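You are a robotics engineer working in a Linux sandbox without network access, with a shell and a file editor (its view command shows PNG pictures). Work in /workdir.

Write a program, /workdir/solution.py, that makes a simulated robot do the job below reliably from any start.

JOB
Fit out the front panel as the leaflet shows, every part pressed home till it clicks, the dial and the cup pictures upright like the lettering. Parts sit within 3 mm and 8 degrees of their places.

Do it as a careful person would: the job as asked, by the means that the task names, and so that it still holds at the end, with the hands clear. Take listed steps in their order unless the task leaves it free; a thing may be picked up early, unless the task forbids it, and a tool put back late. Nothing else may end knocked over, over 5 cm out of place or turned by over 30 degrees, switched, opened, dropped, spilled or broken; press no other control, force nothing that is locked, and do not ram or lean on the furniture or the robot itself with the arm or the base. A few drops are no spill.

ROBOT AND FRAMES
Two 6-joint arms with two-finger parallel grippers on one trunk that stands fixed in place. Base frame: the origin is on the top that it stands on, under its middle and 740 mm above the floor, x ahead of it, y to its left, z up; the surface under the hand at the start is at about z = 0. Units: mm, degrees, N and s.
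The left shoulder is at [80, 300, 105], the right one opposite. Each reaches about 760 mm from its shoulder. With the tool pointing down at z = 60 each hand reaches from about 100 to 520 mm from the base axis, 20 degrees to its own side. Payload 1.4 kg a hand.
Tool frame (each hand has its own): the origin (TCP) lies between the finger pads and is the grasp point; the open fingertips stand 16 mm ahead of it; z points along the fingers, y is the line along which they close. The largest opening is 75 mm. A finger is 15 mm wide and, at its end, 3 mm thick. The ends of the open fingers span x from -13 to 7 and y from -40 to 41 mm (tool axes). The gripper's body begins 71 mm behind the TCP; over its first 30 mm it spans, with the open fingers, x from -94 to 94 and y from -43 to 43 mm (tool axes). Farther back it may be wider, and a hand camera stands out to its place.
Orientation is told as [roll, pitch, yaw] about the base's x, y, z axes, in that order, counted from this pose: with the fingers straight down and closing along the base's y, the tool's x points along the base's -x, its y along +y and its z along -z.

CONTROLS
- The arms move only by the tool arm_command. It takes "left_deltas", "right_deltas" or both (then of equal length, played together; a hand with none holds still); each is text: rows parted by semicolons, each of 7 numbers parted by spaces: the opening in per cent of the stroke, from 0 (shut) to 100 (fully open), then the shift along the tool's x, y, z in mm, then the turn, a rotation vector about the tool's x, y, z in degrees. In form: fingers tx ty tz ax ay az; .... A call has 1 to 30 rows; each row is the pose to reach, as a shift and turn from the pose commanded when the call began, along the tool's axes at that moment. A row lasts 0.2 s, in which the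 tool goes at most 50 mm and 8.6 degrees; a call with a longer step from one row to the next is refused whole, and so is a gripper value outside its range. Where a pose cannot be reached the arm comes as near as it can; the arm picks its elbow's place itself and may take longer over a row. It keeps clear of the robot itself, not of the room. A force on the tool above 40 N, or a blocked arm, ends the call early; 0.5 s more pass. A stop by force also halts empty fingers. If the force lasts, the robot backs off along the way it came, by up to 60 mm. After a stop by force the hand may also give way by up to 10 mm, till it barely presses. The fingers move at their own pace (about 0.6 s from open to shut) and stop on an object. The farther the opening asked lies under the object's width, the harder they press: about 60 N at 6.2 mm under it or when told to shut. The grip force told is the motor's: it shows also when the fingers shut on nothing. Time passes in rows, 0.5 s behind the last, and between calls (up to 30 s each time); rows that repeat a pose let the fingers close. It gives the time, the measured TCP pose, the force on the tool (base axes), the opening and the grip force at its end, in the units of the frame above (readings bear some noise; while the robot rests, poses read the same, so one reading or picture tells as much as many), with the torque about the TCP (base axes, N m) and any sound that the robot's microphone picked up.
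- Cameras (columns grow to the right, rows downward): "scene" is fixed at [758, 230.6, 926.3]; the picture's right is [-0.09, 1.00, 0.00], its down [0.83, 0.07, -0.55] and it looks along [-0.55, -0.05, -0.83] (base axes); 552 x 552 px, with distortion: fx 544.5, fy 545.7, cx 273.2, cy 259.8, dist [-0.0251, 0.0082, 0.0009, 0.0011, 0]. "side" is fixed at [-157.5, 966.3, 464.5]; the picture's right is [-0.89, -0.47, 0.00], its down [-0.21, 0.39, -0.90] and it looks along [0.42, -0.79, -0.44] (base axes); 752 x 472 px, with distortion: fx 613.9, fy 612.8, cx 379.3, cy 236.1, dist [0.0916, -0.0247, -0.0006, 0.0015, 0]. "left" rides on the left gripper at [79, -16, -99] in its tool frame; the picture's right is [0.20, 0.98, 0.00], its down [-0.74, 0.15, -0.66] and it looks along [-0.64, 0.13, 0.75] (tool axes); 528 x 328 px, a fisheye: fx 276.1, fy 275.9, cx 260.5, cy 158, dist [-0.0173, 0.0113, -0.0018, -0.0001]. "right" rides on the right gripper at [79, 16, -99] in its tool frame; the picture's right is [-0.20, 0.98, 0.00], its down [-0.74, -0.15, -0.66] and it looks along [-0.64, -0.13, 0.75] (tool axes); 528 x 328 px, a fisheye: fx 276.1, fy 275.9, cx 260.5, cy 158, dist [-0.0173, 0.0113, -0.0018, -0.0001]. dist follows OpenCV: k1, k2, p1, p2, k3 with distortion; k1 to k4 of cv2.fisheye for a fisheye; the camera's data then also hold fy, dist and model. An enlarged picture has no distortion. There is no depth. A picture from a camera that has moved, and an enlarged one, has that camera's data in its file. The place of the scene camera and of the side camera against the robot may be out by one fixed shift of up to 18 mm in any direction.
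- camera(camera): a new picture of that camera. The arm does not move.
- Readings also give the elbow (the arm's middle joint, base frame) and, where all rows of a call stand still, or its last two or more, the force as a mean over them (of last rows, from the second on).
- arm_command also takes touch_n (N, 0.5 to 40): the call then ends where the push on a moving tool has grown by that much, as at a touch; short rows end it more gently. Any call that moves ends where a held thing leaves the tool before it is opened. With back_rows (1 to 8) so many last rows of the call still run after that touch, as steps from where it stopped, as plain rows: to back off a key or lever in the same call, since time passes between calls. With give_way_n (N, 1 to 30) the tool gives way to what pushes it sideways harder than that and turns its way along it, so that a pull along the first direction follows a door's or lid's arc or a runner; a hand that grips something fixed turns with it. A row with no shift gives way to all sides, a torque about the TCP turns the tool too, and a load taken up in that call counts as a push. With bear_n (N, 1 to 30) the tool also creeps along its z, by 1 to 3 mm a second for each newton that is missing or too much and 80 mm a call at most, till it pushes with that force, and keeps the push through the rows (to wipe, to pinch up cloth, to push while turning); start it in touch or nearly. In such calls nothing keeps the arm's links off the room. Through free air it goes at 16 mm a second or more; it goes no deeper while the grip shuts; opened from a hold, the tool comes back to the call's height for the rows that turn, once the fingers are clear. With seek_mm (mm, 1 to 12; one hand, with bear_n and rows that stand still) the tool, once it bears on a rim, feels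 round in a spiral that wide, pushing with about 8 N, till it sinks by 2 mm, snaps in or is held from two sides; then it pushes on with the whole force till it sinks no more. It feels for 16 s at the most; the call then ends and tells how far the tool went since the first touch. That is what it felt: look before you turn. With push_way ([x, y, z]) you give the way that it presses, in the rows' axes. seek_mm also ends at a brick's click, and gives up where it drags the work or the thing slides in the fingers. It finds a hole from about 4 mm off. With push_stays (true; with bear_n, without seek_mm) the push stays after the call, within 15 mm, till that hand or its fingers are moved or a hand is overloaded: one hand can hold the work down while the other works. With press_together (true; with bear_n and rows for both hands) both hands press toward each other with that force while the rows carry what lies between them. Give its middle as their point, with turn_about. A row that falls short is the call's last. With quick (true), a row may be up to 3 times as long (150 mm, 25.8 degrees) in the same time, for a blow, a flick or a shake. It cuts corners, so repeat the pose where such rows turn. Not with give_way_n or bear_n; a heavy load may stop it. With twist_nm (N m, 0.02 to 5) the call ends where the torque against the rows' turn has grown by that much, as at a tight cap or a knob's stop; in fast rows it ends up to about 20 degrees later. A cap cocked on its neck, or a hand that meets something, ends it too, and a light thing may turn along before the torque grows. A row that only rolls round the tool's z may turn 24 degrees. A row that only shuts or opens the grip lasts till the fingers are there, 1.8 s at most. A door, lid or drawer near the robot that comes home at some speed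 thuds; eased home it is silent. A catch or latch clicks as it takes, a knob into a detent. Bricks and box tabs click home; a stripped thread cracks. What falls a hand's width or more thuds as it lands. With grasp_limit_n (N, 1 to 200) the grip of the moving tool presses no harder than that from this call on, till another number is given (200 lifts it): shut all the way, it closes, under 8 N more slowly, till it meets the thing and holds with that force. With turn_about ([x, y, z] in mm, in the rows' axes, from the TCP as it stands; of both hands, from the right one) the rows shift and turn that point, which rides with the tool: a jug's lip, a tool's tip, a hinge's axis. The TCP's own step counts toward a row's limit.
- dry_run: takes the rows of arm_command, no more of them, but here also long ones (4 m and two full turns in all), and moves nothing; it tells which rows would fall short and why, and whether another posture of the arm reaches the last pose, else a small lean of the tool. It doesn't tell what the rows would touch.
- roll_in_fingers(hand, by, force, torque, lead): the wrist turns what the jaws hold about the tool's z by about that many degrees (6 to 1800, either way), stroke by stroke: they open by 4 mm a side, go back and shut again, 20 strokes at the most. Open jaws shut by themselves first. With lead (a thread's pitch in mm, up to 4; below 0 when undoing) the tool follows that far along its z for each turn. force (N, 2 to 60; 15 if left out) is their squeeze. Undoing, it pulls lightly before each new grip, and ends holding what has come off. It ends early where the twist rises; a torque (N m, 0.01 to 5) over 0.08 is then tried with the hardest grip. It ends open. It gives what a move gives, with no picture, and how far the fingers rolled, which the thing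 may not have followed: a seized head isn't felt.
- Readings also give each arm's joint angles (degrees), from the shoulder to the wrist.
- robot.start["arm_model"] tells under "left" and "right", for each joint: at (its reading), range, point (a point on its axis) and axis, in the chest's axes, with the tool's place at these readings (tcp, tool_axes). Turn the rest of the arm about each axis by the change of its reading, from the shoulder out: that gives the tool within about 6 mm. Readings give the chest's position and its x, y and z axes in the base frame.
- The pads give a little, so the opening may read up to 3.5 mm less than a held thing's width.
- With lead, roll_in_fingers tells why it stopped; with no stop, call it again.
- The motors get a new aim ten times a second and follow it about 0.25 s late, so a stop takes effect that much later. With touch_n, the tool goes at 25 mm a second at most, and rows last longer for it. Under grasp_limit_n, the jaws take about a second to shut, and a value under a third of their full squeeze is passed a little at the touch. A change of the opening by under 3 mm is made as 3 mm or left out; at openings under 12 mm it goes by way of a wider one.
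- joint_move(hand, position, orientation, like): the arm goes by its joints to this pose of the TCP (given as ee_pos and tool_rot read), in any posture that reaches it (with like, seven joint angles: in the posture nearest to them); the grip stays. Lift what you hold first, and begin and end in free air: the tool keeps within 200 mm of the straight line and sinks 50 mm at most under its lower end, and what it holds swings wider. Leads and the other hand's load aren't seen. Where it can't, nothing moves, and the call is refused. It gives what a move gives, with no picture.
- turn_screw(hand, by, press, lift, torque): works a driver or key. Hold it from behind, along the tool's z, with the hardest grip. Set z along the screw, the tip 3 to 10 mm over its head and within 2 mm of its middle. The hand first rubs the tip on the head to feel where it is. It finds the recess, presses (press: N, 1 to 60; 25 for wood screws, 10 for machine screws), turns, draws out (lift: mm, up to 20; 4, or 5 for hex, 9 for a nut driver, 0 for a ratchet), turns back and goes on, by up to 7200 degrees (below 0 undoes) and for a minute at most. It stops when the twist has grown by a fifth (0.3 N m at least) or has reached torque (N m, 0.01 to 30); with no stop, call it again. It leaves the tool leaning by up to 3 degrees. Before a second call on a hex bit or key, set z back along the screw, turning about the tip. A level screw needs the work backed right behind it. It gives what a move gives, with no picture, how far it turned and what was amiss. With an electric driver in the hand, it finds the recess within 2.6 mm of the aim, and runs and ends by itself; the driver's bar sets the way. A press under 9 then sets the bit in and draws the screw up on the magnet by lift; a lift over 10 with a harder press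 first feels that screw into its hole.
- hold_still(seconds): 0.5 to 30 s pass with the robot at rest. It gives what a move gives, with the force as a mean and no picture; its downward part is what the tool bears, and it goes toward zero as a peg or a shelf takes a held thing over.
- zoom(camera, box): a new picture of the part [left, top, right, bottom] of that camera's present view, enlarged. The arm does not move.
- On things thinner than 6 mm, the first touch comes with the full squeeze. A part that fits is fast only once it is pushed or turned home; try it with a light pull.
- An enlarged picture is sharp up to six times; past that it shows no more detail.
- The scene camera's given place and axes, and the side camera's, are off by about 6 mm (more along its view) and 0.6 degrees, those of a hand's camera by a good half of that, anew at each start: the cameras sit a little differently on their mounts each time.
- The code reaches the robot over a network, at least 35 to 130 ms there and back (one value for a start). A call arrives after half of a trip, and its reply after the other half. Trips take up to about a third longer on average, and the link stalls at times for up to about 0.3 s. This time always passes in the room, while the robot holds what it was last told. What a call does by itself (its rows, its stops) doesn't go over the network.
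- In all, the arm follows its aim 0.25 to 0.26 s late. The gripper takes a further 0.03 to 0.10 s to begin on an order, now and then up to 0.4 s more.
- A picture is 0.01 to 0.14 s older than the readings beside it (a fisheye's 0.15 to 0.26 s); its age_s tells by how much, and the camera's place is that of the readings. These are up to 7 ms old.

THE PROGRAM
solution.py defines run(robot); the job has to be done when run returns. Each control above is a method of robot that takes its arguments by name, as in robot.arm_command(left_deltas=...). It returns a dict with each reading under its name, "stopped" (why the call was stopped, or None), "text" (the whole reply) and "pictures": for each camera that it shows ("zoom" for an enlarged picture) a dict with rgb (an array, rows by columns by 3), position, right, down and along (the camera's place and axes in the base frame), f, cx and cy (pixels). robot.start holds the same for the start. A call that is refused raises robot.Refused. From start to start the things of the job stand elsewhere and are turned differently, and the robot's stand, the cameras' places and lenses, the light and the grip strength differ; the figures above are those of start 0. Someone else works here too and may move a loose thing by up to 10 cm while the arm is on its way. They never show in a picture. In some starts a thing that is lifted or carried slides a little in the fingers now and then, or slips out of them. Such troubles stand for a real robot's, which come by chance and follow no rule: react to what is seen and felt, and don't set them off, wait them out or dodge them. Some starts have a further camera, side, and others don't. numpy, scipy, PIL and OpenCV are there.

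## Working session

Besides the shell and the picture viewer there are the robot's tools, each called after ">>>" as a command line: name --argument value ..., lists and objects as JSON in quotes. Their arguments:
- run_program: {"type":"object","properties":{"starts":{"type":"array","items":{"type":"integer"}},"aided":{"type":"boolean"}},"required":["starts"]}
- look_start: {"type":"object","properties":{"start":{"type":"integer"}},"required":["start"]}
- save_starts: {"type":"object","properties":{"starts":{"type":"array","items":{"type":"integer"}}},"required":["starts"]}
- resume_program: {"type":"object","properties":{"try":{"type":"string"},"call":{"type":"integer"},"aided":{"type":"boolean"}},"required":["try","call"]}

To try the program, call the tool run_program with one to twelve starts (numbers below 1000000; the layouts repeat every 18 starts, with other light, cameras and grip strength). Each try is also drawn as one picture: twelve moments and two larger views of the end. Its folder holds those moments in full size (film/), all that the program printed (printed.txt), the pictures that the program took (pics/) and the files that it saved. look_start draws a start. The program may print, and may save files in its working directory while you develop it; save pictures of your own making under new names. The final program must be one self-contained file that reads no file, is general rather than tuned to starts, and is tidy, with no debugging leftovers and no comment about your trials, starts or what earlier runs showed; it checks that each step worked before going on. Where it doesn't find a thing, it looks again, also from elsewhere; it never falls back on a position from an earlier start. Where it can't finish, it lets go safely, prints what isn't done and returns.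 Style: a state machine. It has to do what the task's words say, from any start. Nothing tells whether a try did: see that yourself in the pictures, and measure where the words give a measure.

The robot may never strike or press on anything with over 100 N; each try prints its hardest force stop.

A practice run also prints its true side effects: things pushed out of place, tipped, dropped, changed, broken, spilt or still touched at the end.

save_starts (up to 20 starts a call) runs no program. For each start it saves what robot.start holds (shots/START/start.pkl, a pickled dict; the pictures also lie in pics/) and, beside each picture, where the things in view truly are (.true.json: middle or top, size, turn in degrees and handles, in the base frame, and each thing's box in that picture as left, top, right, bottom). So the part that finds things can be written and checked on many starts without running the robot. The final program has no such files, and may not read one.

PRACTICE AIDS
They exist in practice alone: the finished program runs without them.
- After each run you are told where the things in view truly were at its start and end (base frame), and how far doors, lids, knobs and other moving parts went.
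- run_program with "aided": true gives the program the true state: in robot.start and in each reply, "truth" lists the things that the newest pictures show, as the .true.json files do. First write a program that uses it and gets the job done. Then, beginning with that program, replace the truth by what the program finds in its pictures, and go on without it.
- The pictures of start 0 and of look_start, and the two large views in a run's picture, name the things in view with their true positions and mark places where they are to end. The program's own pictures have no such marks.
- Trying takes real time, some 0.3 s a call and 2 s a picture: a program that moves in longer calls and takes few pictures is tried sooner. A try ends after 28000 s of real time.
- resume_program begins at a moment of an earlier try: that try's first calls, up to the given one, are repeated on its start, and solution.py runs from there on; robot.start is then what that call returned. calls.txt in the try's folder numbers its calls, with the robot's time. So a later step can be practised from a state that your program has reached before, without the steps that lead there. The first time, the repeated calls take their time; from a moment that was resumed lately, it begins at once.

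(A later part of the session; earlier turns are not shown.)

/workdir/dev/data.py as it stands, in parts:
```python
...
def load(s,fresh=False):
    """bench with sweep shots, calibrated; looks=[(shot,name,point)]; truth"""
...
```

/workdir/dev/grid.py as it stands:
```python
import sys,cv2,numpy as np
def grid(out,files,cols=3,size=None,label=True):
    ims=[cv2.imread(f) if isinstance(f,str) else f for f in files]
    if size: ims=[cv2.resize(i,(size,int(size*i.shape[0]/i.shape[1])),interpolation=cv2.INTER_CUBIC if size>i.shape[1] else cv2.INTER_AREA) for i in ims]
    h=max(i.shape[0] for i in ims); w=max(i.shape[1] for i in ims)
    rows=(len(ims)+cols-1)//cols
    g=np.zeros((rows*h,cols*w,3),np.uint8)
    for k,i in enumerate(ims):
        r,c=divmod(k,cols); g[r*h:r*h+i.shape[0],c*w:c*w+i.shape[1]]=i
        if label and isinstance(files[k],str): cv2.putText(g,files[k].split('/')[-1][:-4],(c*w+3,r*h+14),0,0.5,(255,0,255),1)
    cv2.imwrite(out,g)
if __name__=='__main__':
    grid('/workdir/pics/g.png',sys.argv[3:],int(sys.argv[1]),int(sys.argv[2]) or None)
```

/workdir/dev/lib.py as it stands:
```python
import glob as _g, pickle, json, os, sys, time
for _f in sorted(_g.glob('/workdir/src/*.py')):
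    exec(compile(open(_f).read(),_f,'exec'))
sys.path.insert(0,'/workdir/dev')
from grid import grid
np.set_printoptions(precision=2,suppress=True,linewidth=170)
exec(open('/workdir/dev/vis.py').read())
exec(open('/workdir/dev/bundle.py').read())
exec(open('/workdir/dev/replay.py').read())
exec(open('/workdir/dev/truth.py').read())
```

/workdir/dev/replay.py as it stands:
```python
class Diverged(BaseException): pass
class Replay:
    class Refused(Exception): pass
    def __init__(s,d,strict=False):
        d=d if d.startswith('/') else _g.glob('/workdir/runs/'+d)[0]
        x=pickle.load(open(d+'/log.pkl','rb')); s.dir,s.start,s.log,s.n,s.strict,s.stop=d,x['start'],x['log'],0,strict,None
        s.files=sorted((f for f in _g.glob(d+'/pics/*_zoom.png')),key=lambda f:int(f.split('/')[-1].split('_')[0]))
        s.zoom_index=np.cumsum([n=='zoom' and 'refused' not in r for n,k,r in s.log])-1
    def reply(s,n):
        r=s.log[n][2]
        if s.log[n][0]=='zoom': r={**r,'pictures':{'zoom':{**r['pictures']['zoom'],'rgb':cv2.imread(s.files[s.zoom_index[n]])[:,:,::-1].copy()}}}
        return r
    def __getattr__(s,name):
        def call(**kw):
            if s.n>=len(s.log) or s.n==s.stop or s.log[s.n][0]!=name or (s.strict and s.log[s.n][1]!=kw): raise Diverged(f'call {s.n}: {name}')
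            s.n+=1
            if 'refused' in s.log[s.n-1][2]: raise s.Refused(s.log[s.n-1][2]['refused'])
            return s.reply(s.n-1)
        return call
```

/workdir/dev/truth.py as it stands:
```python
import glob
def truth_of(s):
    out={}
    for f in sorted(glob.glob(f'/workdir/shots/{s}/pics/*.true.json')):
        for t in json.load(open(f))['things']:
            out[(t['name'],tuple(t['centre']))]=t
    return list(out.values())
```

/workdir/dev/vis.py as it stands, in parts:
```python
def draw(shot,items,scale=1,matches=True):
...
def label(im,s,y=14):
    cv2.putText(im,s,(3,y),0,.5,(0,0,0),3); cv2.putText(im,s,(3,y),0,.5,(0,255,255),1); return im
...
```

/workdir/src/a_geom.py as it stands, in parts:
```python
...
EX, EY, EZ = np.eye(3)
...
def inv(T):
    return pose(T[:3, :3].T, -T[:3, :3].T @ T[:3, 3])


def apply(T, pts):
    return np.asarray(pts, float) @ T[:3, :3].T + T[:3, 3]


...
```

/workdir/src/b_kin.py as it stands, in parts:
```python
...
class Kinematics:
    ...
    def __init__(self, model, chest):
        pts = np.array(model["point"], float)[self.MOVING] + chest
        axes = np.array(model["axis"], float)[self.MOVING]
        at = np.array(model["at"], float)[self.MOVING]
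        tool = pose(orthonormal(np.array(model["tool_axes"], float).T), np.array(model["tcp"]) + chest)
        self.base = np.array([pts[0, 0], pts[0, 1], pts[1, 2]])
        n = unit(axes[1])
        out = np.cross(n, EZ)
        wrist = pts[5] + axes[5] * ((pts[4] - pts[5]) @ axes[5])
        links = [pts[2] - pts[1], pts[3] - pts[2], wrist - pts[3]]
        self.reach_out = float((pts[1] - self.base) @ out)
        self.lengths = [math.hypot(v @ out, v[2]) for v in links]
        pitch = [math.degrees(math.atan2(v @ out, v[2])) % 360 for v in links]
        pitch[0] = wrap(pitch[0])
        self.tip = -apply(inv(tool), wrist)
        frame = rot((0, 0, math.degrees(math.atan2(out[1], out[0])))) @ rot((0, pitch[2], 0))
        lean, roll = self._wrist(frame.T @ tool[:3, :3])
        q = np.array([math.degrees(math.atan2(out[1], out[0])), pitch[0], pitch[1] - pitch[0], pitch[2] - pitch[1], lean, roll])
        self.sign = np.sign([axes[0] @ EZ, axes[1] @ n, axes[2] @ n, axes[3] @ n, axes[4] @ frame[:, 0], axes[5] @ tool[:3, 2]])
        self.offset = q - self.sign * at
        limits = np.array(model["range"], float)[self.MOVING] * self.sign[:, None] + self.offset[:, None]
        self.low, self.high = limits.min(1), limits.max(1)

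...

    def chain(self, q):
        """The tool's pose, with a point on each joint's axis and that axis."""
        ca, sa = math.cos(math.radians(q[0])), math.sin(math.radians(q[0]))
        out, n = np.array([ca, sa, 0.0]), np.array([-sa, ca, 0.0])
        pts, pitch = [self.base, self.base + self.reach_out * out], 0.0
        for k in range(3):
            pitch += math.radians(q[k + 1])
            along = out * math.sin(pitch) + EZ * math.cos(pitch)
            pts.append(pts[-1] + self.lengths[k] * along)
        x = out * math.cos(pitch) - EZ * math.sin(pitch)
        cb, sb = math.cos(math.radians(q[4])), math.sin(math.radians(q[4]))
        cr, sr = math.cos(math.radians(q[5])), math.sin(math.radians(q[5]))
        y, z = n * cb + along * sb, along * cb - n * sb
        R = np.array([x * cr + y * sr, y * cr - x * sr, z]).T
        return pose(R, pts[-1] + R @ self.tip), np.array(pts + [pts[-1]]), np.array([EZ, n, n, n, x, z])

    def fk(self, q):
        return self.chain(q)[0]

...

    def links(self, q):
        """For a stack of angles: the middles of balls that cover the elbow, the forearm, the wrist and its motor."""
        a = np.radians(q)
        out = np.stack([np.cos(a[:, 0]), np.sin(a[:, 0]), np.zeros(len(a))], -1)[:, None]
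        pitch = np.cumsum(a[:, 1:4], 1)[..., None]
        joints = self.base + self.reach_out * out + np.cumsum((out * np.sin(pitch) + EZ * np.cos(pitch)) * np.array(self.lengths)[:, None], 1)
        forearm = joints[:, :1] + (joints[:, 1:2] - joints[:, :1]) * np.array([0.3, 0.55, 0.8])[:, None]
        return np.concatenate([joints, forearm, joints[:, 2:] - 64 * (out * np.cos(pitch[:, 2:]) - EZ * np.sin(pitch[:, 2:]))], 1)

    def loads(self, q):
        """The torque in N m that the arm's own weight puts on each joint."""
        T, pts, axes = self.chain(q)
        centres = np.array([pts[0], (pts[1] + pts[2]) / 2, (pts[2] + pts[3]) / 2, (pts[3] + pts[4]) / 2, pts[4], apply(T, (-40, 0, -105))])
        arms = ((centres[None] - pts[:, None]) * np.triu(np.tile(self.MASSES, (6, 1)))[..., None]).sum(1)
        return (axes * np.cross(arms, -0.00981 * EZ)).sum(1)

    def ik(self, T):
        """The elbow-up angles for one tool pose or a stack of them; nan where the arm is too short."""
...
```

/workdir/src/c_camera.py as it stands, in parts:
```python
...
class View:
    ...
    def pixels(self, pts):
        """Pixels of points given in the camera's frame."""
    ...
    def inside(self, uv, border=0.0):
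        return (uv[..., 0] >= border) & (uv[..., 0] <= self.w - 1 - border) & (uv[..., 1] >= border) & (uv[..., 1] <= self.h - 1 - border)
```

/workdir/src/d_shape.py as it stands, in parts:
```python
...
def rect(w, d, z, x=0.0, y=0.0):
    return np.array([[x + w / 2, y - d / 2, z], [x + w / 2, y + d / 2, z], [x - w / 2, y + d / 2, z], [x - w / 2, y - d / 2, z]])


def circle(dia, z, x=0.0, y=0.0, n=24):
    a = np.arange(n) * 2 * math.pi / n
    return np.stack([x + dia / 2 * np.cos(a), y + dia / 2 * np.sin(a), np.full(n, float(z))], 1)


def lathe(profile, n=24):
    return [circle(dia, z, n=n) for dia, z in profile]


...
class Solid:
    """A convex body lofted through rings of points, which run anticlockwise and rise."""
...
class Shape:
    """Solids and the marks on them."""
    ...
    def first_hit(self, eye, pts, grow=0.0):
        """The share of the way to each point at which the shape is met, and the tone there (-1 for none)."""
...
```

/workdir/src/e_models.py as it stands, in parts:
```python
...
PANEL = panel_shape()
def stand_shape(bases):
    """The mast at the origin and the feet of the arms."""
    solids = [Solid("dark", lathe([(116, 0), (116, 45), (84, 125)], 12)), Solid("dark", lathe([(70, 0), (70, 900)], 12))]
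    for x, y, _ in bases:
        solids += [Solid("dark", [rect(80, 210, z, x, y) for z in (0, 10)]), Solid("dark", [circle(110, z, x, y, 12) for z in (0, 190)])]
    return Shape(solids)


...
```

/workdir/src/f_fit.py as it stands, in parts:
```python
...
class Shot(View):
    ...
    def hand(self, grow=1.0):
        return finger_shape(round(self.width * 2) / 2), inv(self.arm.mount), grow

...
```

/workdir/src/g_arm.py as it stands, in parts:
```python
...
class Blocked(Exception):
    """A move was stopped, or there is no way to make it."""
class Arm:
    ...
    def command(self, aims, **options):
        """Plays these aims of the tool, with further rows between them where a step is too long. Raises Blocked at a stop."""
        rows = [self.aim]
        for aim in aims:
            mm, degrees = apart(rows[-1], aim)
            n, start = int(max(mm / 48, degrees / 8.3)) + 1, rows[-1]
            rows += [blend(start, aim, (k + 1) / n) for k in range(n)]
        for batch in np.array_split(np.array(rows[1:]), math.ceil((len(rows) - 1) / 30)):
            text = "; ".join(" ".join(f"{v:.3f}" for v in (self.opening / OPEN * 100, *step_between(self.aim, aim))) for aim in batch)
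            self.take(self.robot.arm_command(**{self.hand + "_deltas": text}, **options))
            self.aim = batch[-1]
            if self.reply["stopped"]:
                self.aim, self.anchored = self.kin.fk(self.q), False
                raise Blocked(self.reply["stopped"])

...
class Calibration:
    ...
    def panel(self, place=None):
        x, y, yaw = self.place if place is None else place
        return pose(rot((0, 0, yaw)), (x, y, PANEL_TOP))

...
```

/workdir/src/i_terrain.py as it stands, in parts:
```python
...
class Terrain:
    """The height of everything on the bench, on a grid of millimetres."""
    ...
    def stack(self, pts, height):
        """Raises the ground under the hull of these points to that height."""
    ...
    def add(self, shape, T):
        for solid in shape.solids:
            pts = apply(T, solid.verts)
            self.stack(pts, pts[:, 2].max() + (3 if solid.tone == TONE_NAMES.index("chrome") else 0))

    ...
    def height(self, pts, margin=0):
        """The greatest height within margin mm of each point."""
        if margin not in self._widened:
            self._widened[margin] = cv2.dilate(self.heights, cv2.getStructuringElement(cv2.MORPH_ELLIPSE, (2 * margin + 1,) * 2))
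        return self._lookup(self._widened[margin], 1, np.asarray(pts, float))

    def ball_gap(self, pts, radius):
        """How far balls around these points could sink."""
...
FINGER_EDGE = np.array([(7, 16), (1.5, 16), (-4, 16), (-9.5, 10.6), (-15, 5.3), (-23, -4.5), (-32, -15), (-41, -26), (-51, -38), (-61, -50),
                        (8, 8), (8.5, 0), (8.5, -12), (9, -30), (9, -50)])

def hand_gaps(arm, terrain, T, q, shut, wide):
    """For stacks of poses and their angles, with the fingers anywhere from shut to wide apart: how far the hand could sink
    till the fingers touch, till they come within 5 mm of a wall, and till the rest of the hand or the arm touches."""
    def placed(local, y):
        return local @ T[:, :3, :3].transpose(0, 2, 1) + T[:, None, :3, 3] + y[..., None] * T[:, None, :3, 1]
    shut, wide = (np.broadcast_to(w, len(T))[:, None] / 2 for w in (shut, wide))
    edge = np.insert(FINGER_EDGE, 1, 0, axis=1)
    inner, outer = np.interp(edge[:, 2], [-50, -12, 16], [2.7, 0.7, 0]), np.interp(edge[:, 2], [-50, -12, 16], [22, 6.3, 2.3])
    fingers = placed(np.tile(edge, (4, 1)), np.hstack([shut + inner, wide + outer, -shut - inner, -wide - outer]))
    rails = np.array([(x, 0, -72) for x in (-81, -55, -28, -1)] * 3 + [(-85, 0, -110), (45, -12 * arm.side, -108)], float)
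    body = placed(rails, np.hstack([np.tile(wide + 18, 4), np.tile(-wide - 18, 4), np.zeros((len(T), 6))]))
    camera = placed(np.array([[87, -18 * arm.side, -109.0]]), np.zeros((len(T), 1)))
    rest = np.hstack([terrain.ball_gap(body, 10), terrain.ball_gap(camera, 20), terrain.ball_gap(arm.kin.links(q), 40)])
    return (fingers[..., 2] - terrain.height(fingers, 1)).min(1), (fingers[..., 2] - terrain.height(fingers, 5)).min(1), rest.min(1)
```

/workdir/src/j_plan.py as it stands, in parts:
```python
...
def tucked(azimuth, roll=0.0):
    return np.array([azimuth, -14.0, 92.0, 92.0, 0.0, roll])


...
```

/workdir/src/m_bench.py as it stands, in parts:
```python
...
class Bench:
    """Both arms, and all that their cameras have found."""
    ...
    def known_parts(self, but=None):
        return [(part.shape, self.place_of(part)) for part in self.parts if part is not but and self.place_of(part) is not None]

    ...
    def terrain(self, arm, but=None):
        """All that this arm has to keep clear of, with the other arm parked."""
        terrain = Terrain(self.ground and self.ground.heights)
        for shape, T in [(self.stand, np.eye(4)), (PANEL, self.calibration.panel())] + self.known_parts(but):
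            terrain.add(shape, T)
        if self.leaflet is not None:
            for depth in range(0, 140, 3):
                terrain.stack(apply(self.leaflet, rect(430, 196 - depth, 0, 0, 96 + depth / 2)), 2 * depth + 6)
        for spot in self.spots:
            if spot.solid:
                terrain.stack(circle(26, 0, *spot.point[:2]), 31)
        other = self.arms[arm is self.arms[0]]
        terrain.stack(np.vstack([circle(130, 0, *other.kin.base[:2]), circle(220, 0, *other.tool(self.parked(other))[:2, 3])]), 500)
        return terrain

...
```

```bash
cd /workdir && cat > /tmp/t.py <<'E'
import pickle,glob,re,collections
out=[x for f in sorted(glob.glob('/workdir/runs/015_*/probe.pkl')) for x in pickle.load(open(f,'rb'))]
print(len(out))
c=collections.Counter(re.sub(r'[-\d.]+','#',t)[:230] for h,o,p,t in out)
for k,v in c.most_common(8): print(v,repr(k))
for h,o,p,t in out[:4]: print(repr(t[:700]))
E
python3 /tmp/t.py
```

```text
720
223 'every row is in reach'
14 "right hand would fall short: row #, #, #, #, #, #, #, #, #, #, #, #, #, # (row #: the arm would meet the robot's body; short by # mm and # degrees; no clear posture reaches the last pose from here)"
14 "right hand would fall short: row #, #, #, #, #, #, #, #, #, # (row #: the arm would meet the robot's body; short by # mm and # degrees; no clear posture reaches the last pose from here)"
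11 "left hand would fall short: row #, #, #, #, #, #, #, #, #, #, #, #, #, #, #, #, #, #, #, # (row #: the arm would meet the robot's body; short by # mm and # degrees; no clear posture reaches the last pose from here)"
10 "left hand would fall short: row #, #, #, #, #, #, #, #, #, #, # (row #: the arm would meet the robot's body; short by # mm and # degrees; no clear posture reaches the last pose from here)"
10 "right hand would fall short: row #, #, #, #, #, #, #, #, # (row #: the arm would meet the robot's body; short by # mm and # degrees; no clear posture reaches the last pose from here)"
10 "right hand would fall short: row #, #, #, #, #, #, #, #, #, #, #, # (row #: the arm would meet the robot's body; short by # mm and # degrees; no clear posture reaches the last pose from here)"
10 "right hand would fall short: row #, #, #, #, #, #, #, #, #, #, #, #, #, #, #, #, #, #, # (row #: the arm would meet the robot's body; short by # mm and # degrees; no clear posture reaches the last pose from here)"
'every row is in reach'
"left hand would fall short: row 8, 9, 10, 11, 12, 13, 14, 15, 16, 17, 18, 19, 20, 21, 22, 23, 24, 25, 26, 27, 28, 29, 30 (row 8: the arm would meet the robot's body; short by 50.0 mm and 285.0 degrees; no clear posture reaches the last pose from here)"
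"left hand would fall short: row 29, 30 (row 29: the arm would meet the robot's body; short by 6.0 mm and 1.0 degrees; no clear posture reaches the last pose from here; it does with the tool turned by [-10.0, 27.0, -9.0] degrees about the base axes)"
"left hand would fall short: row 28, 29, 30 (row 28: the arm would meet the robot's body; short by 4.0 mm and 0.0 degrees; no clear posture reaches the last pose from here; it does with the tool turned by [-11.0, 9.0, -4.0] degrees about the base axes)"
```

```bash
cd /workdir && cat > dev/probe.py <<'E'
exec(open('/workdir/dev/lib.py').read())
import re,collections
robot=Replay('015_start0'); b=Bench(robot); A={a.hand:a for a in b.arms}
probes=[x for f in sorted(_g.glob('/workdir/runs/015_*/probe.pkl')) for x in pickle.load(open(f,'rb'))]
free,hit=[],[]; why=collections.Counter()
for h,o,p,t in probes:
    m=re.search(r'\(row (\d+): ([^;]*); short by ([\d.]+) mm and ([\d.]+)',t)
    if not m:
        why[t[:30]]+=1
        if t.startswith('every'): free+=[(h,o,q) for q in p[-1:-14:-3]]
        continue
    k=int(m[1])-1; why[m[2],float(m[4])>30]+=1
    if 'body' in m[2] and float(m[4])<30:
        hit.append((h,o,p[k],float(m[3]),float(m[4]),k))
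        free+=[(h,o,q) for q in p[max(0,k-5):k][::-2]]
E
cat > /tmp/t.py <<'E'
exec(open('/workdir/dev/probe.py').read())
print(why,len(free),len(hit))
t=Terrain(); t.add(b.stand,np.eye(4))
def gaps(h,o,q):
    a=A[h]; T=a.kin.fk(q)[None]; return [float(x[0]) for x in hand_gaps(a,t,T,q[None],o*.75,o*.75)]
H=np.array([gaps(*x[:3]) for x in hit]); F=np.array([gaps(*x) for x in free])
print('hit min gap pct',np.percentile(H.min(1),[5,25,50,75,90,95,99])); print('free',np.percentile(F.min(1),[1,5,10,25,50]))
print(collections.Counter(x[5] for x in hit))
im=np.full((900,1400,3),255,np.uint8); P=lambda p:(int(700-p[1]*1.3),int(500-p[0]*1.3))
for s in b.stand.solids: cv2.polylines(im,[cv2.convexHull(np.array([P(v) for v in s.verts]))],True,(0,0,0),1)
for h,o,q in free: cv2.circle(im,P(A[h].kin.chain(q)[1][4]),2,(0,180,0),-1)
for x,g in zip(hit,H): cv2.circle(im,P(A[x[0]].kin.chain(x[2])[1][4]),3,(0,0,255) if g.min()>5 else (255,0,0),-1)
cv2.imwrite('/workdir/pics/g.png',im)
E
python3 /tmp/t.py
```

```text
Counter({("the arm would meet the robot's body", False): 438, 'every row is in reach': 223, ('joint 4 at its end (1 is at the shoulder)', True): 19, ('joint 4, 6 at its end (1 is at the shoulder)', True): 17, ('joint 6 at its end (1 is at the shoulder)', True): 12, ("the arm would meet the robot's body", True): 9, ('the arm would meet the other arm', False): 2}) 2427 438
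hit min gap pct [-820.   -766.14 -655.09   -8.44   38.53   58.31  131.16]
free [-813.93 -781.24 -755.28 -651.19   15.32]
Counter({11: 33, 16: 28, 19: 27, 20: 26, 21: 25, 27: 22, 18: 22, 10: 22, 25: 19, 26: 19, 28: 18, 24: 17, 14: 17, 17: 17, 22: 16, 23: 16, 7: 14, 9: 14, 13: 13, 15: 13, 29: 9, 12: 9, 5: 8, 6: 8, 8: 4, 4: 2})
```

View /workdir/pics/g.png

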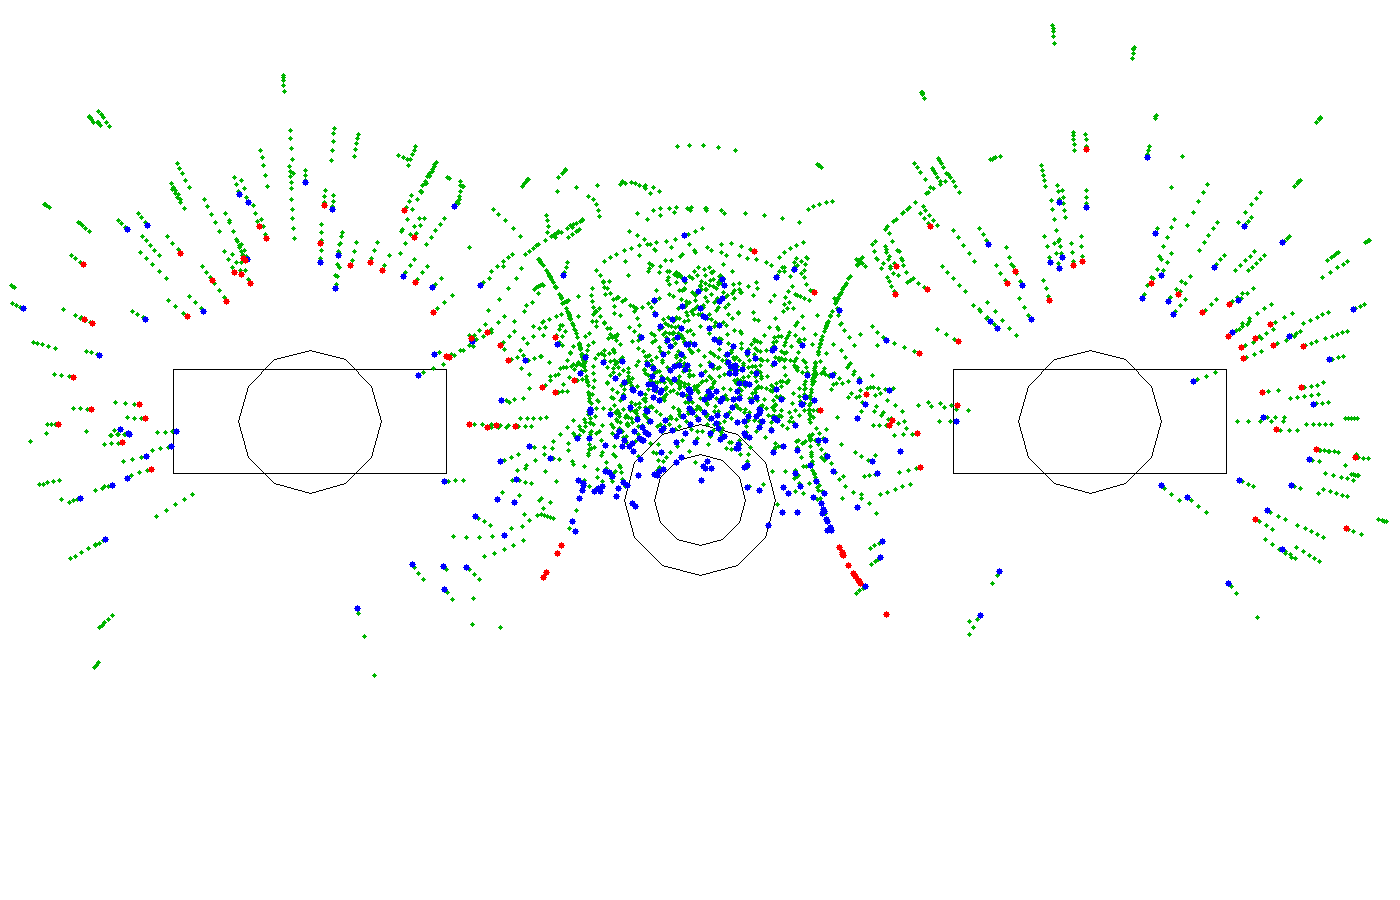

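```bash
cd /workdir && cat > dev/fit_body.py <<'E'
exec(open('/workdir/dev/probe.py').read())
rows=[(*x[:3],1) for x in hit]+[(*x,0) for x in free]
Y=np.array([r[3] for r in rows]); W=np.array([r[1]*.75 for r in rows]); S=np.array([A[r[0]].side for r in rows])
ch=[A[r[0]].kin.chain(r[2]) for r in rows]; T=np.array([c[0] for c in ch]); J=np.array([c[1] for c in ch]); AX=np.array([c[2] for c in ch])
B=J[:,0]*[1,1,0]
def cyl(p,c,r,h):
    dr=np.hypot(p[...,0]-c[...,0],p[...,1]-c[...,1])-r; dz=p[...,2]-h
    return np.minimum(np.maximum(dr,dz),0)+np.hypot(np.maximum(dr,0),np.maximum(dz,0))
def seg(p,a,b):
    d=b-a; s=np.clip(((p-a)*d).sum(-1)/(d*d).sum(-1),0,1); return np.linalg.norm(p-a-s[...,None]*d,axis=-1)
P=dict(px=0,pr=20,fx=0,fr=52,fh=45,mr=38,mh=110,br=45,bh=80,ur=40,uo=0,sr=45,plx=40,ply=100,plz=5,
 cx=87,cy=18,cz=-109,cr=25, dx=45,dy=12,dz=-108,dr=15, ax=-80,ay=18,az=-75,ar=12, bx=-1,by=18,bz=-75,bR=12, ex=-85,ez=-110,er=15, gz=-120,gr=35,
 wr=35,mo=64,mR=35,w3=40,fa=35,tr=6,kr=10)
def dist(P):
    loc=[]; o=np.ones(len(T))
    def add(n,x,y,z,r): loc.append((n,(T[:,:3,:3]@np.stack([x*o,y*o,z*o],1)[...,None])[...,0]+T[:,:3,3],r))
    add('cam',P['cx'],-S*P['cy'],P['cz'],P['cr']); add('brk',P['dx'],-S*P['dy'],P['dz'],P['dr']); add('rear',P['ex'],0,P['ez'],P['er']); add('motor',-44,0,P['gz'],P['gr'])
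    for s in (1,-1):
        add('railR',P['ax'],s*(W/2+P['ay']),P['az'],P['ar']); add('railF',P['bx'],s*(W/2+P['by']),P['bz'],P['bR'])
        add('railM',(P['ax']+P['bx'])/2,s*(W/2+P['by']),P['bz'],P['bR'])
        add('tip',1,s*(W/2+1),11,P['tr']); add('fing',-10,s*(W/2+4),-12,P['kr']+3); add('fing2',-45,s*(W/2+10),-42,P['kr']+3); add('fing3',-3,s*(W/2+10),-42,P['kr']+3)
    nh=len(loc)
    loc+=[('wrist',J[:,4],P['wr']),('wmot',J[:,4]-P['mo']*AX[:,4],P['mR']),('j4',J[:,3],P['w3'])]+[('fore',J[:,2]+(J[:,3]-J[:,2])*s,P['fa']) for s in (.4,.6,.8)]
    p=np.stack([l[1] for l in loc],1); r=np.array([l[2] for l in loc])
    q=np.abs(p-B[:,None])-[P['plx'],P['ply'],P['plz']]
    up=seg(p,J[:,1,None],J[:,2,None])-P['ur']; up[:,nh+2:]=999
    D=np.stack([cyl(p,np.array([P['px'],0]),P['pr'],2000),cyl(p,np.array([P['fx'],0]),P['fr'],P['fh']),cyl(p,np.array([P['fx'],0]),P['mr'],P['mh']),cyl(p,B[:,None],P['br'],P['bh']),
       up,np.linalg.norm(p-J[:,1,None],axis=2)-P['sr'],np.linalg.norm(np.maximum(q,0),axis=2)+np.minimum(q.max(2),0)],2)-r[:,None]
    return D,[l[0] for l in loc]
BN=['pole','foot','mount','base','upper','shoulder','plate']
names=list(P); x0=np.array([P[n] for n in names],float)
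def res(x,scale):
    d=dist(dict(zip(names,x)))[0].min((1,2)); m=np.where(Y,d,-d)/scale
    return np.concatenate([np.sqrt(np.log1p(np.logaddexp(0,2*m)**2)+1e-9),(x-x0)/14])
if __name__=='__main__':
    x=x0
    for sc in (12,6,3):
        x=optimize.least_squares(res,x,args=(sc,),diff_step=None,max_nfev=25,x_scale=5).x
        D,ln=dist(dict(zip(names,x))); d=D.min((1,2))
        print(sc,'hit',np.percentile(d[Y==1],[5,25,50,75,90,95,99,100]),'free',np.percentile(d[Y==0],[0,1,3,10,25]))
    print({n:round(v) for n,v in zip(names,x)})
    k=D.reshape(len(D),-1).argmin(1); print(collections.Counter((ln[i//7],BN[i%7]) for i in k[Y==1]).most_common())
    pickle.dump(dict(zip(names,x)),open('/workdir/cache/body.pkl','wb'))
E
time python3 dev/fit_body.py
```

```text
12 hit [-14.2   -5.44  -0.45   4.68  10.36  14.08  23.07  52.04] free [-15.59  -6.52  -2.43   3.61  10.9 ]
6 hit [-14.65  -5.9   -1.41   3.81  10.47  14.14  21.7   50.23] free [-16.44  -6.68  -2.81   2.56  10.06]
3 hit [-14.63  -5.64  -1.28   3.64  10.54  14.68  21.37  48.97] free [-16.16  -6.88  -2.47   2.41   9.94]
{'px': -52, 'pr': 25, 'fx': -4, 'fr': 57, 'fh': 46, 'mr': 24, 'mh': 120, 'br': 43, 'bh': 80, 'ur': 36, 'uo': 0, 'sr': 44, 'plx': 37, 'ply': 102, 'plz': 58, 'cx': 90, 'cy': 19, 'cz': -116, 'cr': 15, 'dx': 52, 'dy': 1, 'dz': -109, 'dr': 11, 'ax': -82, 'ay': 20, 'az': -71, 'ar': 22, 'bx': 4, 'by': 22, 'bz': -70, 'bR': 9, 'ex': -101, 'ez': -97, 'er': 9, 'gz': -120, 'gr': 35, 'wr': 35, 'mo': 52, 'mR': 28, 'w3': 36, 'fa': 34, 'tr': 8, 'kr': 14}
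[(('railR', 'pole'), 55), (('tip', 'foot'), 36), (('tip', 'plate'), 36), (('cam', 'upper'), 34), (('cam', 'pole'), 33), (('railR', 'mount'), 26), (('fing', 'foot'), 19), (('fing', 'mount'), 19), (('fing3', 'shoulder'), 17), (('railR', 'shoulder'), 17), (('fing2', 'mount'), 15), (('fing', 'plate'), 13), (('wmot', 'pole'), 13), (('cam', 'shoulder'), 12), (('fing3', 'mount'), 11), (('railF', 'shoulder'), 10), (('fing3', 'plate'), 8), (('rear', 'pole'), 7), (('cam', 'mount'), 6), (('fing2', 'shoulder'), 6), (('fing', 'shoulder'), 5), (('rear', 'mount'), 4), (('railR', 'plate'), 4), (('brk', 'shoulder'), 3), (('tip', 'mount'), 3), (('fore', 'pole'), 3), (('railM', 'shoulder'), 2), (('fing2', 'pole'), 2), (('brk', 'pole'), 2), (('fing2', 'plate'), 2), (('fing2', 'foot'), 2), (('tip', 'base'), 1), (('railM', 'pole'), 1), (('railF', 'pole'), 1), (('railF', 'mount'), 1), (('fing3', 'foot'), 1), (('j4', 'pole'), 1), (('brk', 'mount'), 1), (('brk', 'upper'), 1), (('cam', 'plate'), 1), (('tip', 'shoulder'), 1), (('railF', 'plate'), 1), (('fing3', 'pole'), 1), (('railR', 'foot'), 1)]
real	1m14.813s
user	1m12.558s
sys	0m8.746s
```

```bash
cd /workdir && cat > /tmp/t.py <<'E'
exec(open('/workdir/dev/data.py').read())
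ims=[]
for s in (2,3,17,8,15,0):
    b,looks,truth=load(s)
    sh=Shape([Solid('dark',lathe([(104,0),(104,40)],16)),Solid('dark',[rect(30,30,z,-50) for z in (40,900)])]+[Solid('dark',[rect(74,204,z,60,y) for z in (0,5)]) for y in (300,-300)])
    c=[]
    for x in b.shots+b.cal_shots+[l[0] for l in looks]:
        P=apply(inv(x.pose),[(0,0,20),(0,0,60),(0,0,100)]); u=x.pixels(P)
        if (P[:,2]>20).all() and x.inside(u,20).all() and (x.hand()[0].first_hit(x.hand()[1][:3,:3].T@-x.hand()[1][:3,3],apply(inv(x.hand()[1]),P))[0]>1).all(): c.append((np.linalg.norm(P[1]),x))
    for d,x in sorted(c,key=lambda c:c[0])[:2]: ims.append(label(draw(x,[(sh,inv(x.pose))]),str(s)))
grid('/workdir/pics/g.png',ims,4,440)
E
python3 /tmp/t.py
```

```text
(no output)
```

View /workdir/pics/g.png

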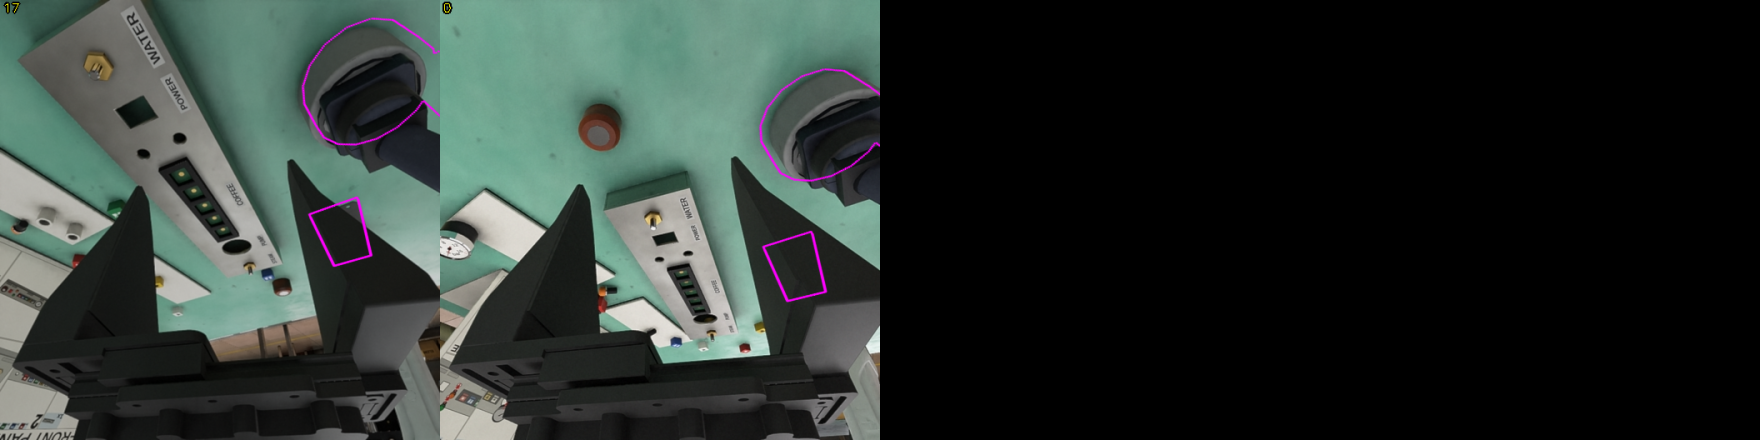

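```bash
cd /workdir && python3 - <<'E'
s=open('dev/fit_body.py').read()
s=s.replace("P=dict(px=0,pr=20,","P=dict(px=0,pt=-120,mx=0,sl=0,pr=22,").replace("plz=5,","plz=58,").replace("fr=52","fr=56").replace("mr=38,mh=110","mr=34,mh=110")
s=s.replace("cyl(p,np.array([P['px'],0]),P['pr'],2000)","seg(p,np.array([P['px'],0,50.]),np.array([P['pt'],0,550.]))-P['pr']").replace("cyl(p,np.array([P['fx'],0]),P['mr'],P['mh'])","cyl(p,np.array([P['mx'],0]),P['mr'],P['mh'])")
s=s.replace("    up=seg","    q[...,2]+=P['sl']*np.clip((np.abs(p-B[:,None])[...,1]-37)/65,0,1)\n    up=seg")
open('dev/fit_body.py','w').write(s)
E
time python3 dev/fit_body.py
```

```text
12 hit [-11.99  -4.93  -1.41   3.07   7.44  12.    17.16  47.5 ] free [-11.48  -4.27  -1.35   3.41  10.3 ]
6 hit [-12.09  -5.24  -1.91   2.23   6.24  11.27  17.47  45.48] free [-12.48  -4.9   -1.69   2.56   9.4 ]
3 hit [-12.1   -4.93  -1.93   2.15   6.34  11.54  18.34  44.76] free [-12.33  -5.18  -1.49   2.4    9.29]
{'px': 11, 'pt': -165, 'mx': -4, 'sl': -15, 'pr': 29, 'fx': -1, 'fr': 60, 'fh': 53, 'mr': 39, 'mh': 103, 'br': 46, 'bh': 80, 'ur': 44, 'uo': 0, 'sr': 53, 'plx': 44, 'ply': 108, 'plz': 53, 'cx': 89, 'cy': 18, 'cz': -113, 'cr': 7, 'dx': 53, 'dy': 4, 'dz': -106, 'dr': 3, 'ax': -83, 'ay': 24, 'az': -65, 'ar': 9, 'bx': 3, 'by': 19, 'bz': -74, 'bR': 3, 'ex': -79, 'ez': -90, 'er': 14, 'gz': -120, 'gr': 35, 'wr': 35, 'mo': 78, 'mR': 23, 'w3': 40, 'fa': 45, 'tr': 1, 'kr': 4}
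[(('railR', 'pole'), 75), (('cam', 'pole'), 39), (('cam', 'upper'), 36), (('tip', 'plate'), 35), (('tip', 'foot'), 34), (('wmot', 'pole'), 23), (('railR', 'shoulder'), 17), (('fing3', 'shoulder'), 15), (('tip', 'mount'), 14), (('fing', 'plate'), 13), (('fing', 'mount'), 13), (('rear', 'pole'), 13), (('fing', 'foot'), 12), (('cam', 'shoulder'), 12), (('railF', 'shoulder'), 11), (('railR', 'mount'), 9), (('fing3', 'plate'), 8), (('fing2', 'shoulder'), 6), (('fing3', 'mount'), 5), (('tip', 'shoulder'), 4), (('fing2', 'pole'), 4), (('railR', 'plate'), 4), (('tip', 'pole'), 3), (('railF', 'mount'), 3), (('brk', 'pole'), 3), (('brk', 'shoulder'), 3), (('fing2', 'mount'), 3), (('fore', 'pole'), 3), (('fing3', 'foot'), 2), (('railM', 'shoulder'), 2), (('fing2', 'plate'), 2), (('fing', 'shoulder'), 2), (('brk', 'upper'), 2), (('fing2', 'foot'), 2), (('fing', 'pole'), 1), (('cam', 'mount'), 1), (('rear', 'mount'), 1), (('cam', 'plate'), 1), (('railF', 'plate'), 1), (('railF', 'pole'), 1)]
real	1m27.693s
user	1m24.175s
sys	0m9.809s
```

```bash
cd /workdir && python3 - <<'E'
import re
p='src/b_kin.py'; s=open(p).read()
a=s.index('    def chain(self, q):'); b=s.index('    def fk(self, q):')
s=s[:a]+'''    def chain(self, q):
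        """For one set of angles or a stack: the tool's pose, with a point on each joint's axis and that axis."""
        a = np.radians(q)[..., None]
        cos, sin, pitch = np.cos(a), np.sin(a), np.cumsum(a[..., 1:4, :], -2)
        out, n = cos[..., 0, :] * EX + sin[..., 0, :] * EY, cos[..., 0, :] * EY - sin[..., 0, :] * EX
        along = out[..., None, :] * np.sin(pitch) + EZ * np.cos(pitch)
        pts, axes, T = np.empty(a.shape[:-1] + (3,)), np.empty(a.shape[:-1] + (3,)), np.zeros(a.shape[:-2] + (4, 4))
        pts[..., 0, :], pts[..., 1, :] = self.base, self.base + self.reach_out * out
        pts[..., 2:5, :] = pts[..., 1:2, :] + np.cumsum(along * self.lengths[:, None], -2)
        pts[..., 5, :] = pts[..., 4, :]
        x, ahead = out * np.cos(pitch[..., 2, :]) - EZ * np.sin(pitch[..., 2, :]), along[..., 2, :]
        y, z = n * cos[..., 4, :] + ahead * sin[..., 4, :], ahead * cos[..., 4, :] - n * sin[..., 4, :]
        axes[..., 0, :], axes[..., 1:4, :], axes[..., 4, :], axes[..., 5, :] = EZ, n[..., None, :], x, z
        T[..., :3, 0], T[..., :3, 1], T[..., :3, 2] = x * cos[..., 5, :] + y * sin[..., 5, :], y * cos[..., 5, :] - x * sin[..., 5, :], z
        T[..., :3, 3], T[..., 3, 3] = pts[..., 4, :] + T[..., :3, :3] @ self.tip, 1.0
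        return T, pts, axes

'''+s[b:]
s=s.replace("self.lengths = [math.hypot(v @ out, v[2]) for v in links]","self.lengths = np.array([math.hypot(v @ out, v[2]) for v in links])")
a=s.index('    def links(self, q):'); b=s.index('    def loads(self, q):')
s=s[:a]+s[b:]
open(p,'w').write(s)

p='src/i_terrain.py'; s=open(p).read()
a=s.index('def hand_gaps')
s=s[:a]+'''def on_hand(T, x, y, z):
    """For a stack of the tool's poses: the points that have these coordinates in it."""
    return T[:, None, :3, 3] + sum(np.asarray(v, float)[..., None] * T[:, None, :3, k] for k, v in enumerate((x, y, z)))


def on_links(joints, axes):
    """Middles of balls that cover the wrist's motor, the wrist and the forearm."""
    forearm = joints[:, 2:3] + (joints[:, 3:4] - joints[:, 2:3]) * np.array([1.0, 0.8, 0.55, 0.3])[:, None]
    return np.concatenate([joints[:, 4:5] - 66 * axes[:, 4:5], joints[:, 4:5], forearm], 1)


def hand_gaps(arm, terrain, q, shut, wide):
    """For a stack of true angles, with the fingers anywhere from shut to wide apart: how far the hand could sink
    till the fingers touch, till they come within 5 mm of a wall, and till the rest of the hand or the arm touches."""
    T, joints, axes = arm.kin.chain(q)
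    shut, wide = (np.broadcast_to(w, len(T))[:, None] / 2 for w in (shut, wide))
    x, z = FINGER_EDGE.T
    inner, outer = np.interp(z, [-50, -12, 16], [2.7, 0.7, 0]), np.interp(z, [-50, -12, 16], [22, 6.3, 2.3])
    fingers = on_hand(T, np.tile(x, 4), np.hstack([shut + inner, wide + outer, -shut - inner, -wide - outer]), np.tile(z, 4))
    rails = on_hand(T, [-81, -55, -28, -1] * 3, (wide + 18) * np.repeat([1, -1, 0], 4), [-72])
    rest = np.hstack([terrain.ball_gap(np.hstack([rails, on_hand(T, [-85, 45], [0, -12 * arm.side], [-109])]), 10),
                      terrain.ball_gap(on_hand(T, [87], [-18 * arm.side], [-109]), 20), terrain.ball_gap(on_links(joints, axes), 40)])
    return (fingers[..., 2] - terrain.height(fingers, 1)).min(1), (fingers[..., 2] - terrain.height(fingers, 5)).min(1), rest.min(1)


def from_segment(pts, a, b):
    share = ((pts - a) * (b - a)).sum(-1, keepdims=True) / ((b - a) ** 2).sum(-1, keepdims=True)
    return np.linalg.norm(pts - a - np.clip(share, 0, 1) * (b - a), axis=-1)


def from_block(*excess):
    """The distance to a box or cylinder, from how far the points lie beyond each of its faces."""
    return np.sqrt(sum(np.maximum(e, 0) ** 2 for e in excess)) + np.minimum(functools.reduce(np.maximum, excess), 0)


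def body_gap(arm, q, wide):
    """For a stack of true angles: the room between the arm and what the robot keeps clear of, its mast, foot and upper arm."""
    gap, wide = np.full(len(q), 99.0), np.broadcast_to(wide, len(q))[:, None] / 2
    for angles in (q, q - arm.errors[:6]):
        T, joints, axes = arm.kin.chain(angles)
        k = (np.hypot(*(T[:, :2, 3] - arm.kin.base[:2]).T) < 290) | (np.hypot(*T[:, :2, 3].T) < 260) | (q[:, 0] * arm.side < -70)
        T, joints, axes = T[k], joints[k], axes[k]
        pts = np.hstack([on_hand(T, [-83, -40, 3, 1, -10, -45, -3], side * (wide[k] + [24, 19, 19, 1, 4, 10, 10]), [-65, -74, -74, 11, -12, -42, -42])
                         for side in (1, -1)] + [on_hand(T, [89, 53, -79], np.array([-18, -4, 0]) * arm.side, [-113, -106, -90]), on_links(joints, axes)])
        radius, z, foot = np.hypot(pts[..., 0], pts[..., 1]), pts[..., 2], np.abs(pts - arm.kin.base)
        room = np.minimum.reduce([from_segment(pts, np.array([11.0, 0, 50]), np.array([-165.0, 0, 550])) - 29,
                                  from_block(radius - 60, z - 53), from_block(radius - 38, z - 103),
                                  from_block(foot[..., 0] - 44, foot[..., 1] - 108, z - 64), np.linalg.norm(pts - joints[:, 1:2], axis=2) - 53])
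        room[:, :19] = np.minimum(room[:, :19], from_segment(pts[:, :19], joints[:, 1:2], joints[:, 2:3]) - 44)
        gap[k] = np.minimum(gap[k], (room - ([9, 3, 3, 1, 4, 7, 7] * 2 + [7, 3, 14, 30, 35, 40, 45, 45, 45])).min(1))
    return gap
'''
open(p,'w').write(s)

p='src/e_models.py'; s=open(p).read()
s=s.replace('''    solids = [Solid("dark", lathe([(116, 0), (116, 45), (84, 125)], 12)), Solid("dark", lathe([(70, 0), (70, 900)], 12))]''',
'''    solids = [Solid("dark", lathe([(108, 0), (108, 45), (76, 110)], 12)), Solid("dark", [circle(60, 50, 8, n=12), circle(60, 900, -290, n=12)])]''')
open(p,'w').write(s)

p='src/g_arm.py'; s=open(p).read()
s=s.replace('''            if self.reply["stopped"]:
                self.aim, self.anchored = self.kin.fk(self.q), False
                raise Blocked(self.reply["stopped"])''','''            trouble = self.reply["stopped"] or ("out of reach" if "out of reach" in self.reply["text"] else None)
            if trouble:
                self.aim, self.anchored = self.kin.fk(self.q), False
                raise Blocked(trouble)''')
open(p,'w').write(s)

p='src/m_bench.py'; s=open(p).read()
s=s.replace("for shape, T in [(self.stand, np.eye(4)), (PANEL, self.calibration.panel())] + self.known_parts(but):","for shape, T in [(PANEL, self.calibration.panel())] + self.known_parts(but):")
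open(p,'w').write(s)
E
cat > /tmp/t.py <<'E'
exec(open('/workdir/dev/probe.py').read())
for nm,L in (('hit',hit),('free',free)):
    g=np.concatenate([body_gap(A[h],np.array([x[2] for x in L if x[0]==h]),np.array([x[1]*.75 for x in L if x[0]==h])) for h in A])
    print(nm,np.percentile(g,[0,1,5,25,50,75,90,95,99,100]))
a=A['left']; q=tucked(10,20.); t=time.time()
for i in range(1000): a.kin.fk(q)
print(time.time()-t, a.kin.ik(a.kin.fk(q)), body_gap(a,np.array([tucked(az,r) for az in (0,-60,-90,100) for r in (0,90,-90)]),75))
import re
txt=collections.Counter(re.sub(r'[-\d.]+','#',l)[:110] for d in _g.glob('/workdir/runs/01[234]_*') for n,k,r in pickle.load(open(d+'/log.pkl','rb'))['log'] for l in r.get('text','').splitlines() if not l.startswith(('t:','left_','right_','chest')))
for k,v in txt.most_common(20): print(v,k)
E
python3 /tmp/t.py
```

```text
hit [-36.83 -17.02 -12.24  -4.83  -2.09   2.3    6.91  12.09  18.46  43.16]
free [-12.12  -4.61  -0.22   9.33  22.99  48.87  70.01  83.45  99.    99.  ]
0.03923630714416504 [ 10. -14.  92.  92.  -0.  20.] [61.09 99.   99.   61.09 99.   98.39 22.91 38.72 17.33 61.09 99.   99.  ]
904 # times; it has an f, cx and cy of its own
505 right joints allow a turn about the tool's z of: [#, #]
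501 left joints allow a turn about the tool's z of: [#, #]
10 left hand out of reach, approached as far as the arm can: row # (row #: the arm would meet the robot's body; s
5 right hand out of reach, approached as far as the arm can: row # (row #: the arm would meet the robot's body; 
4 the right forearm leant on something, up to # N
2 right hand out of reach, approached as far as the arm can: row # (row #: the arm would meet the other arm; sho
1 left hand out of reach, approached as far as the arm can: row # (row #: joint # at its end (# is at the should
```

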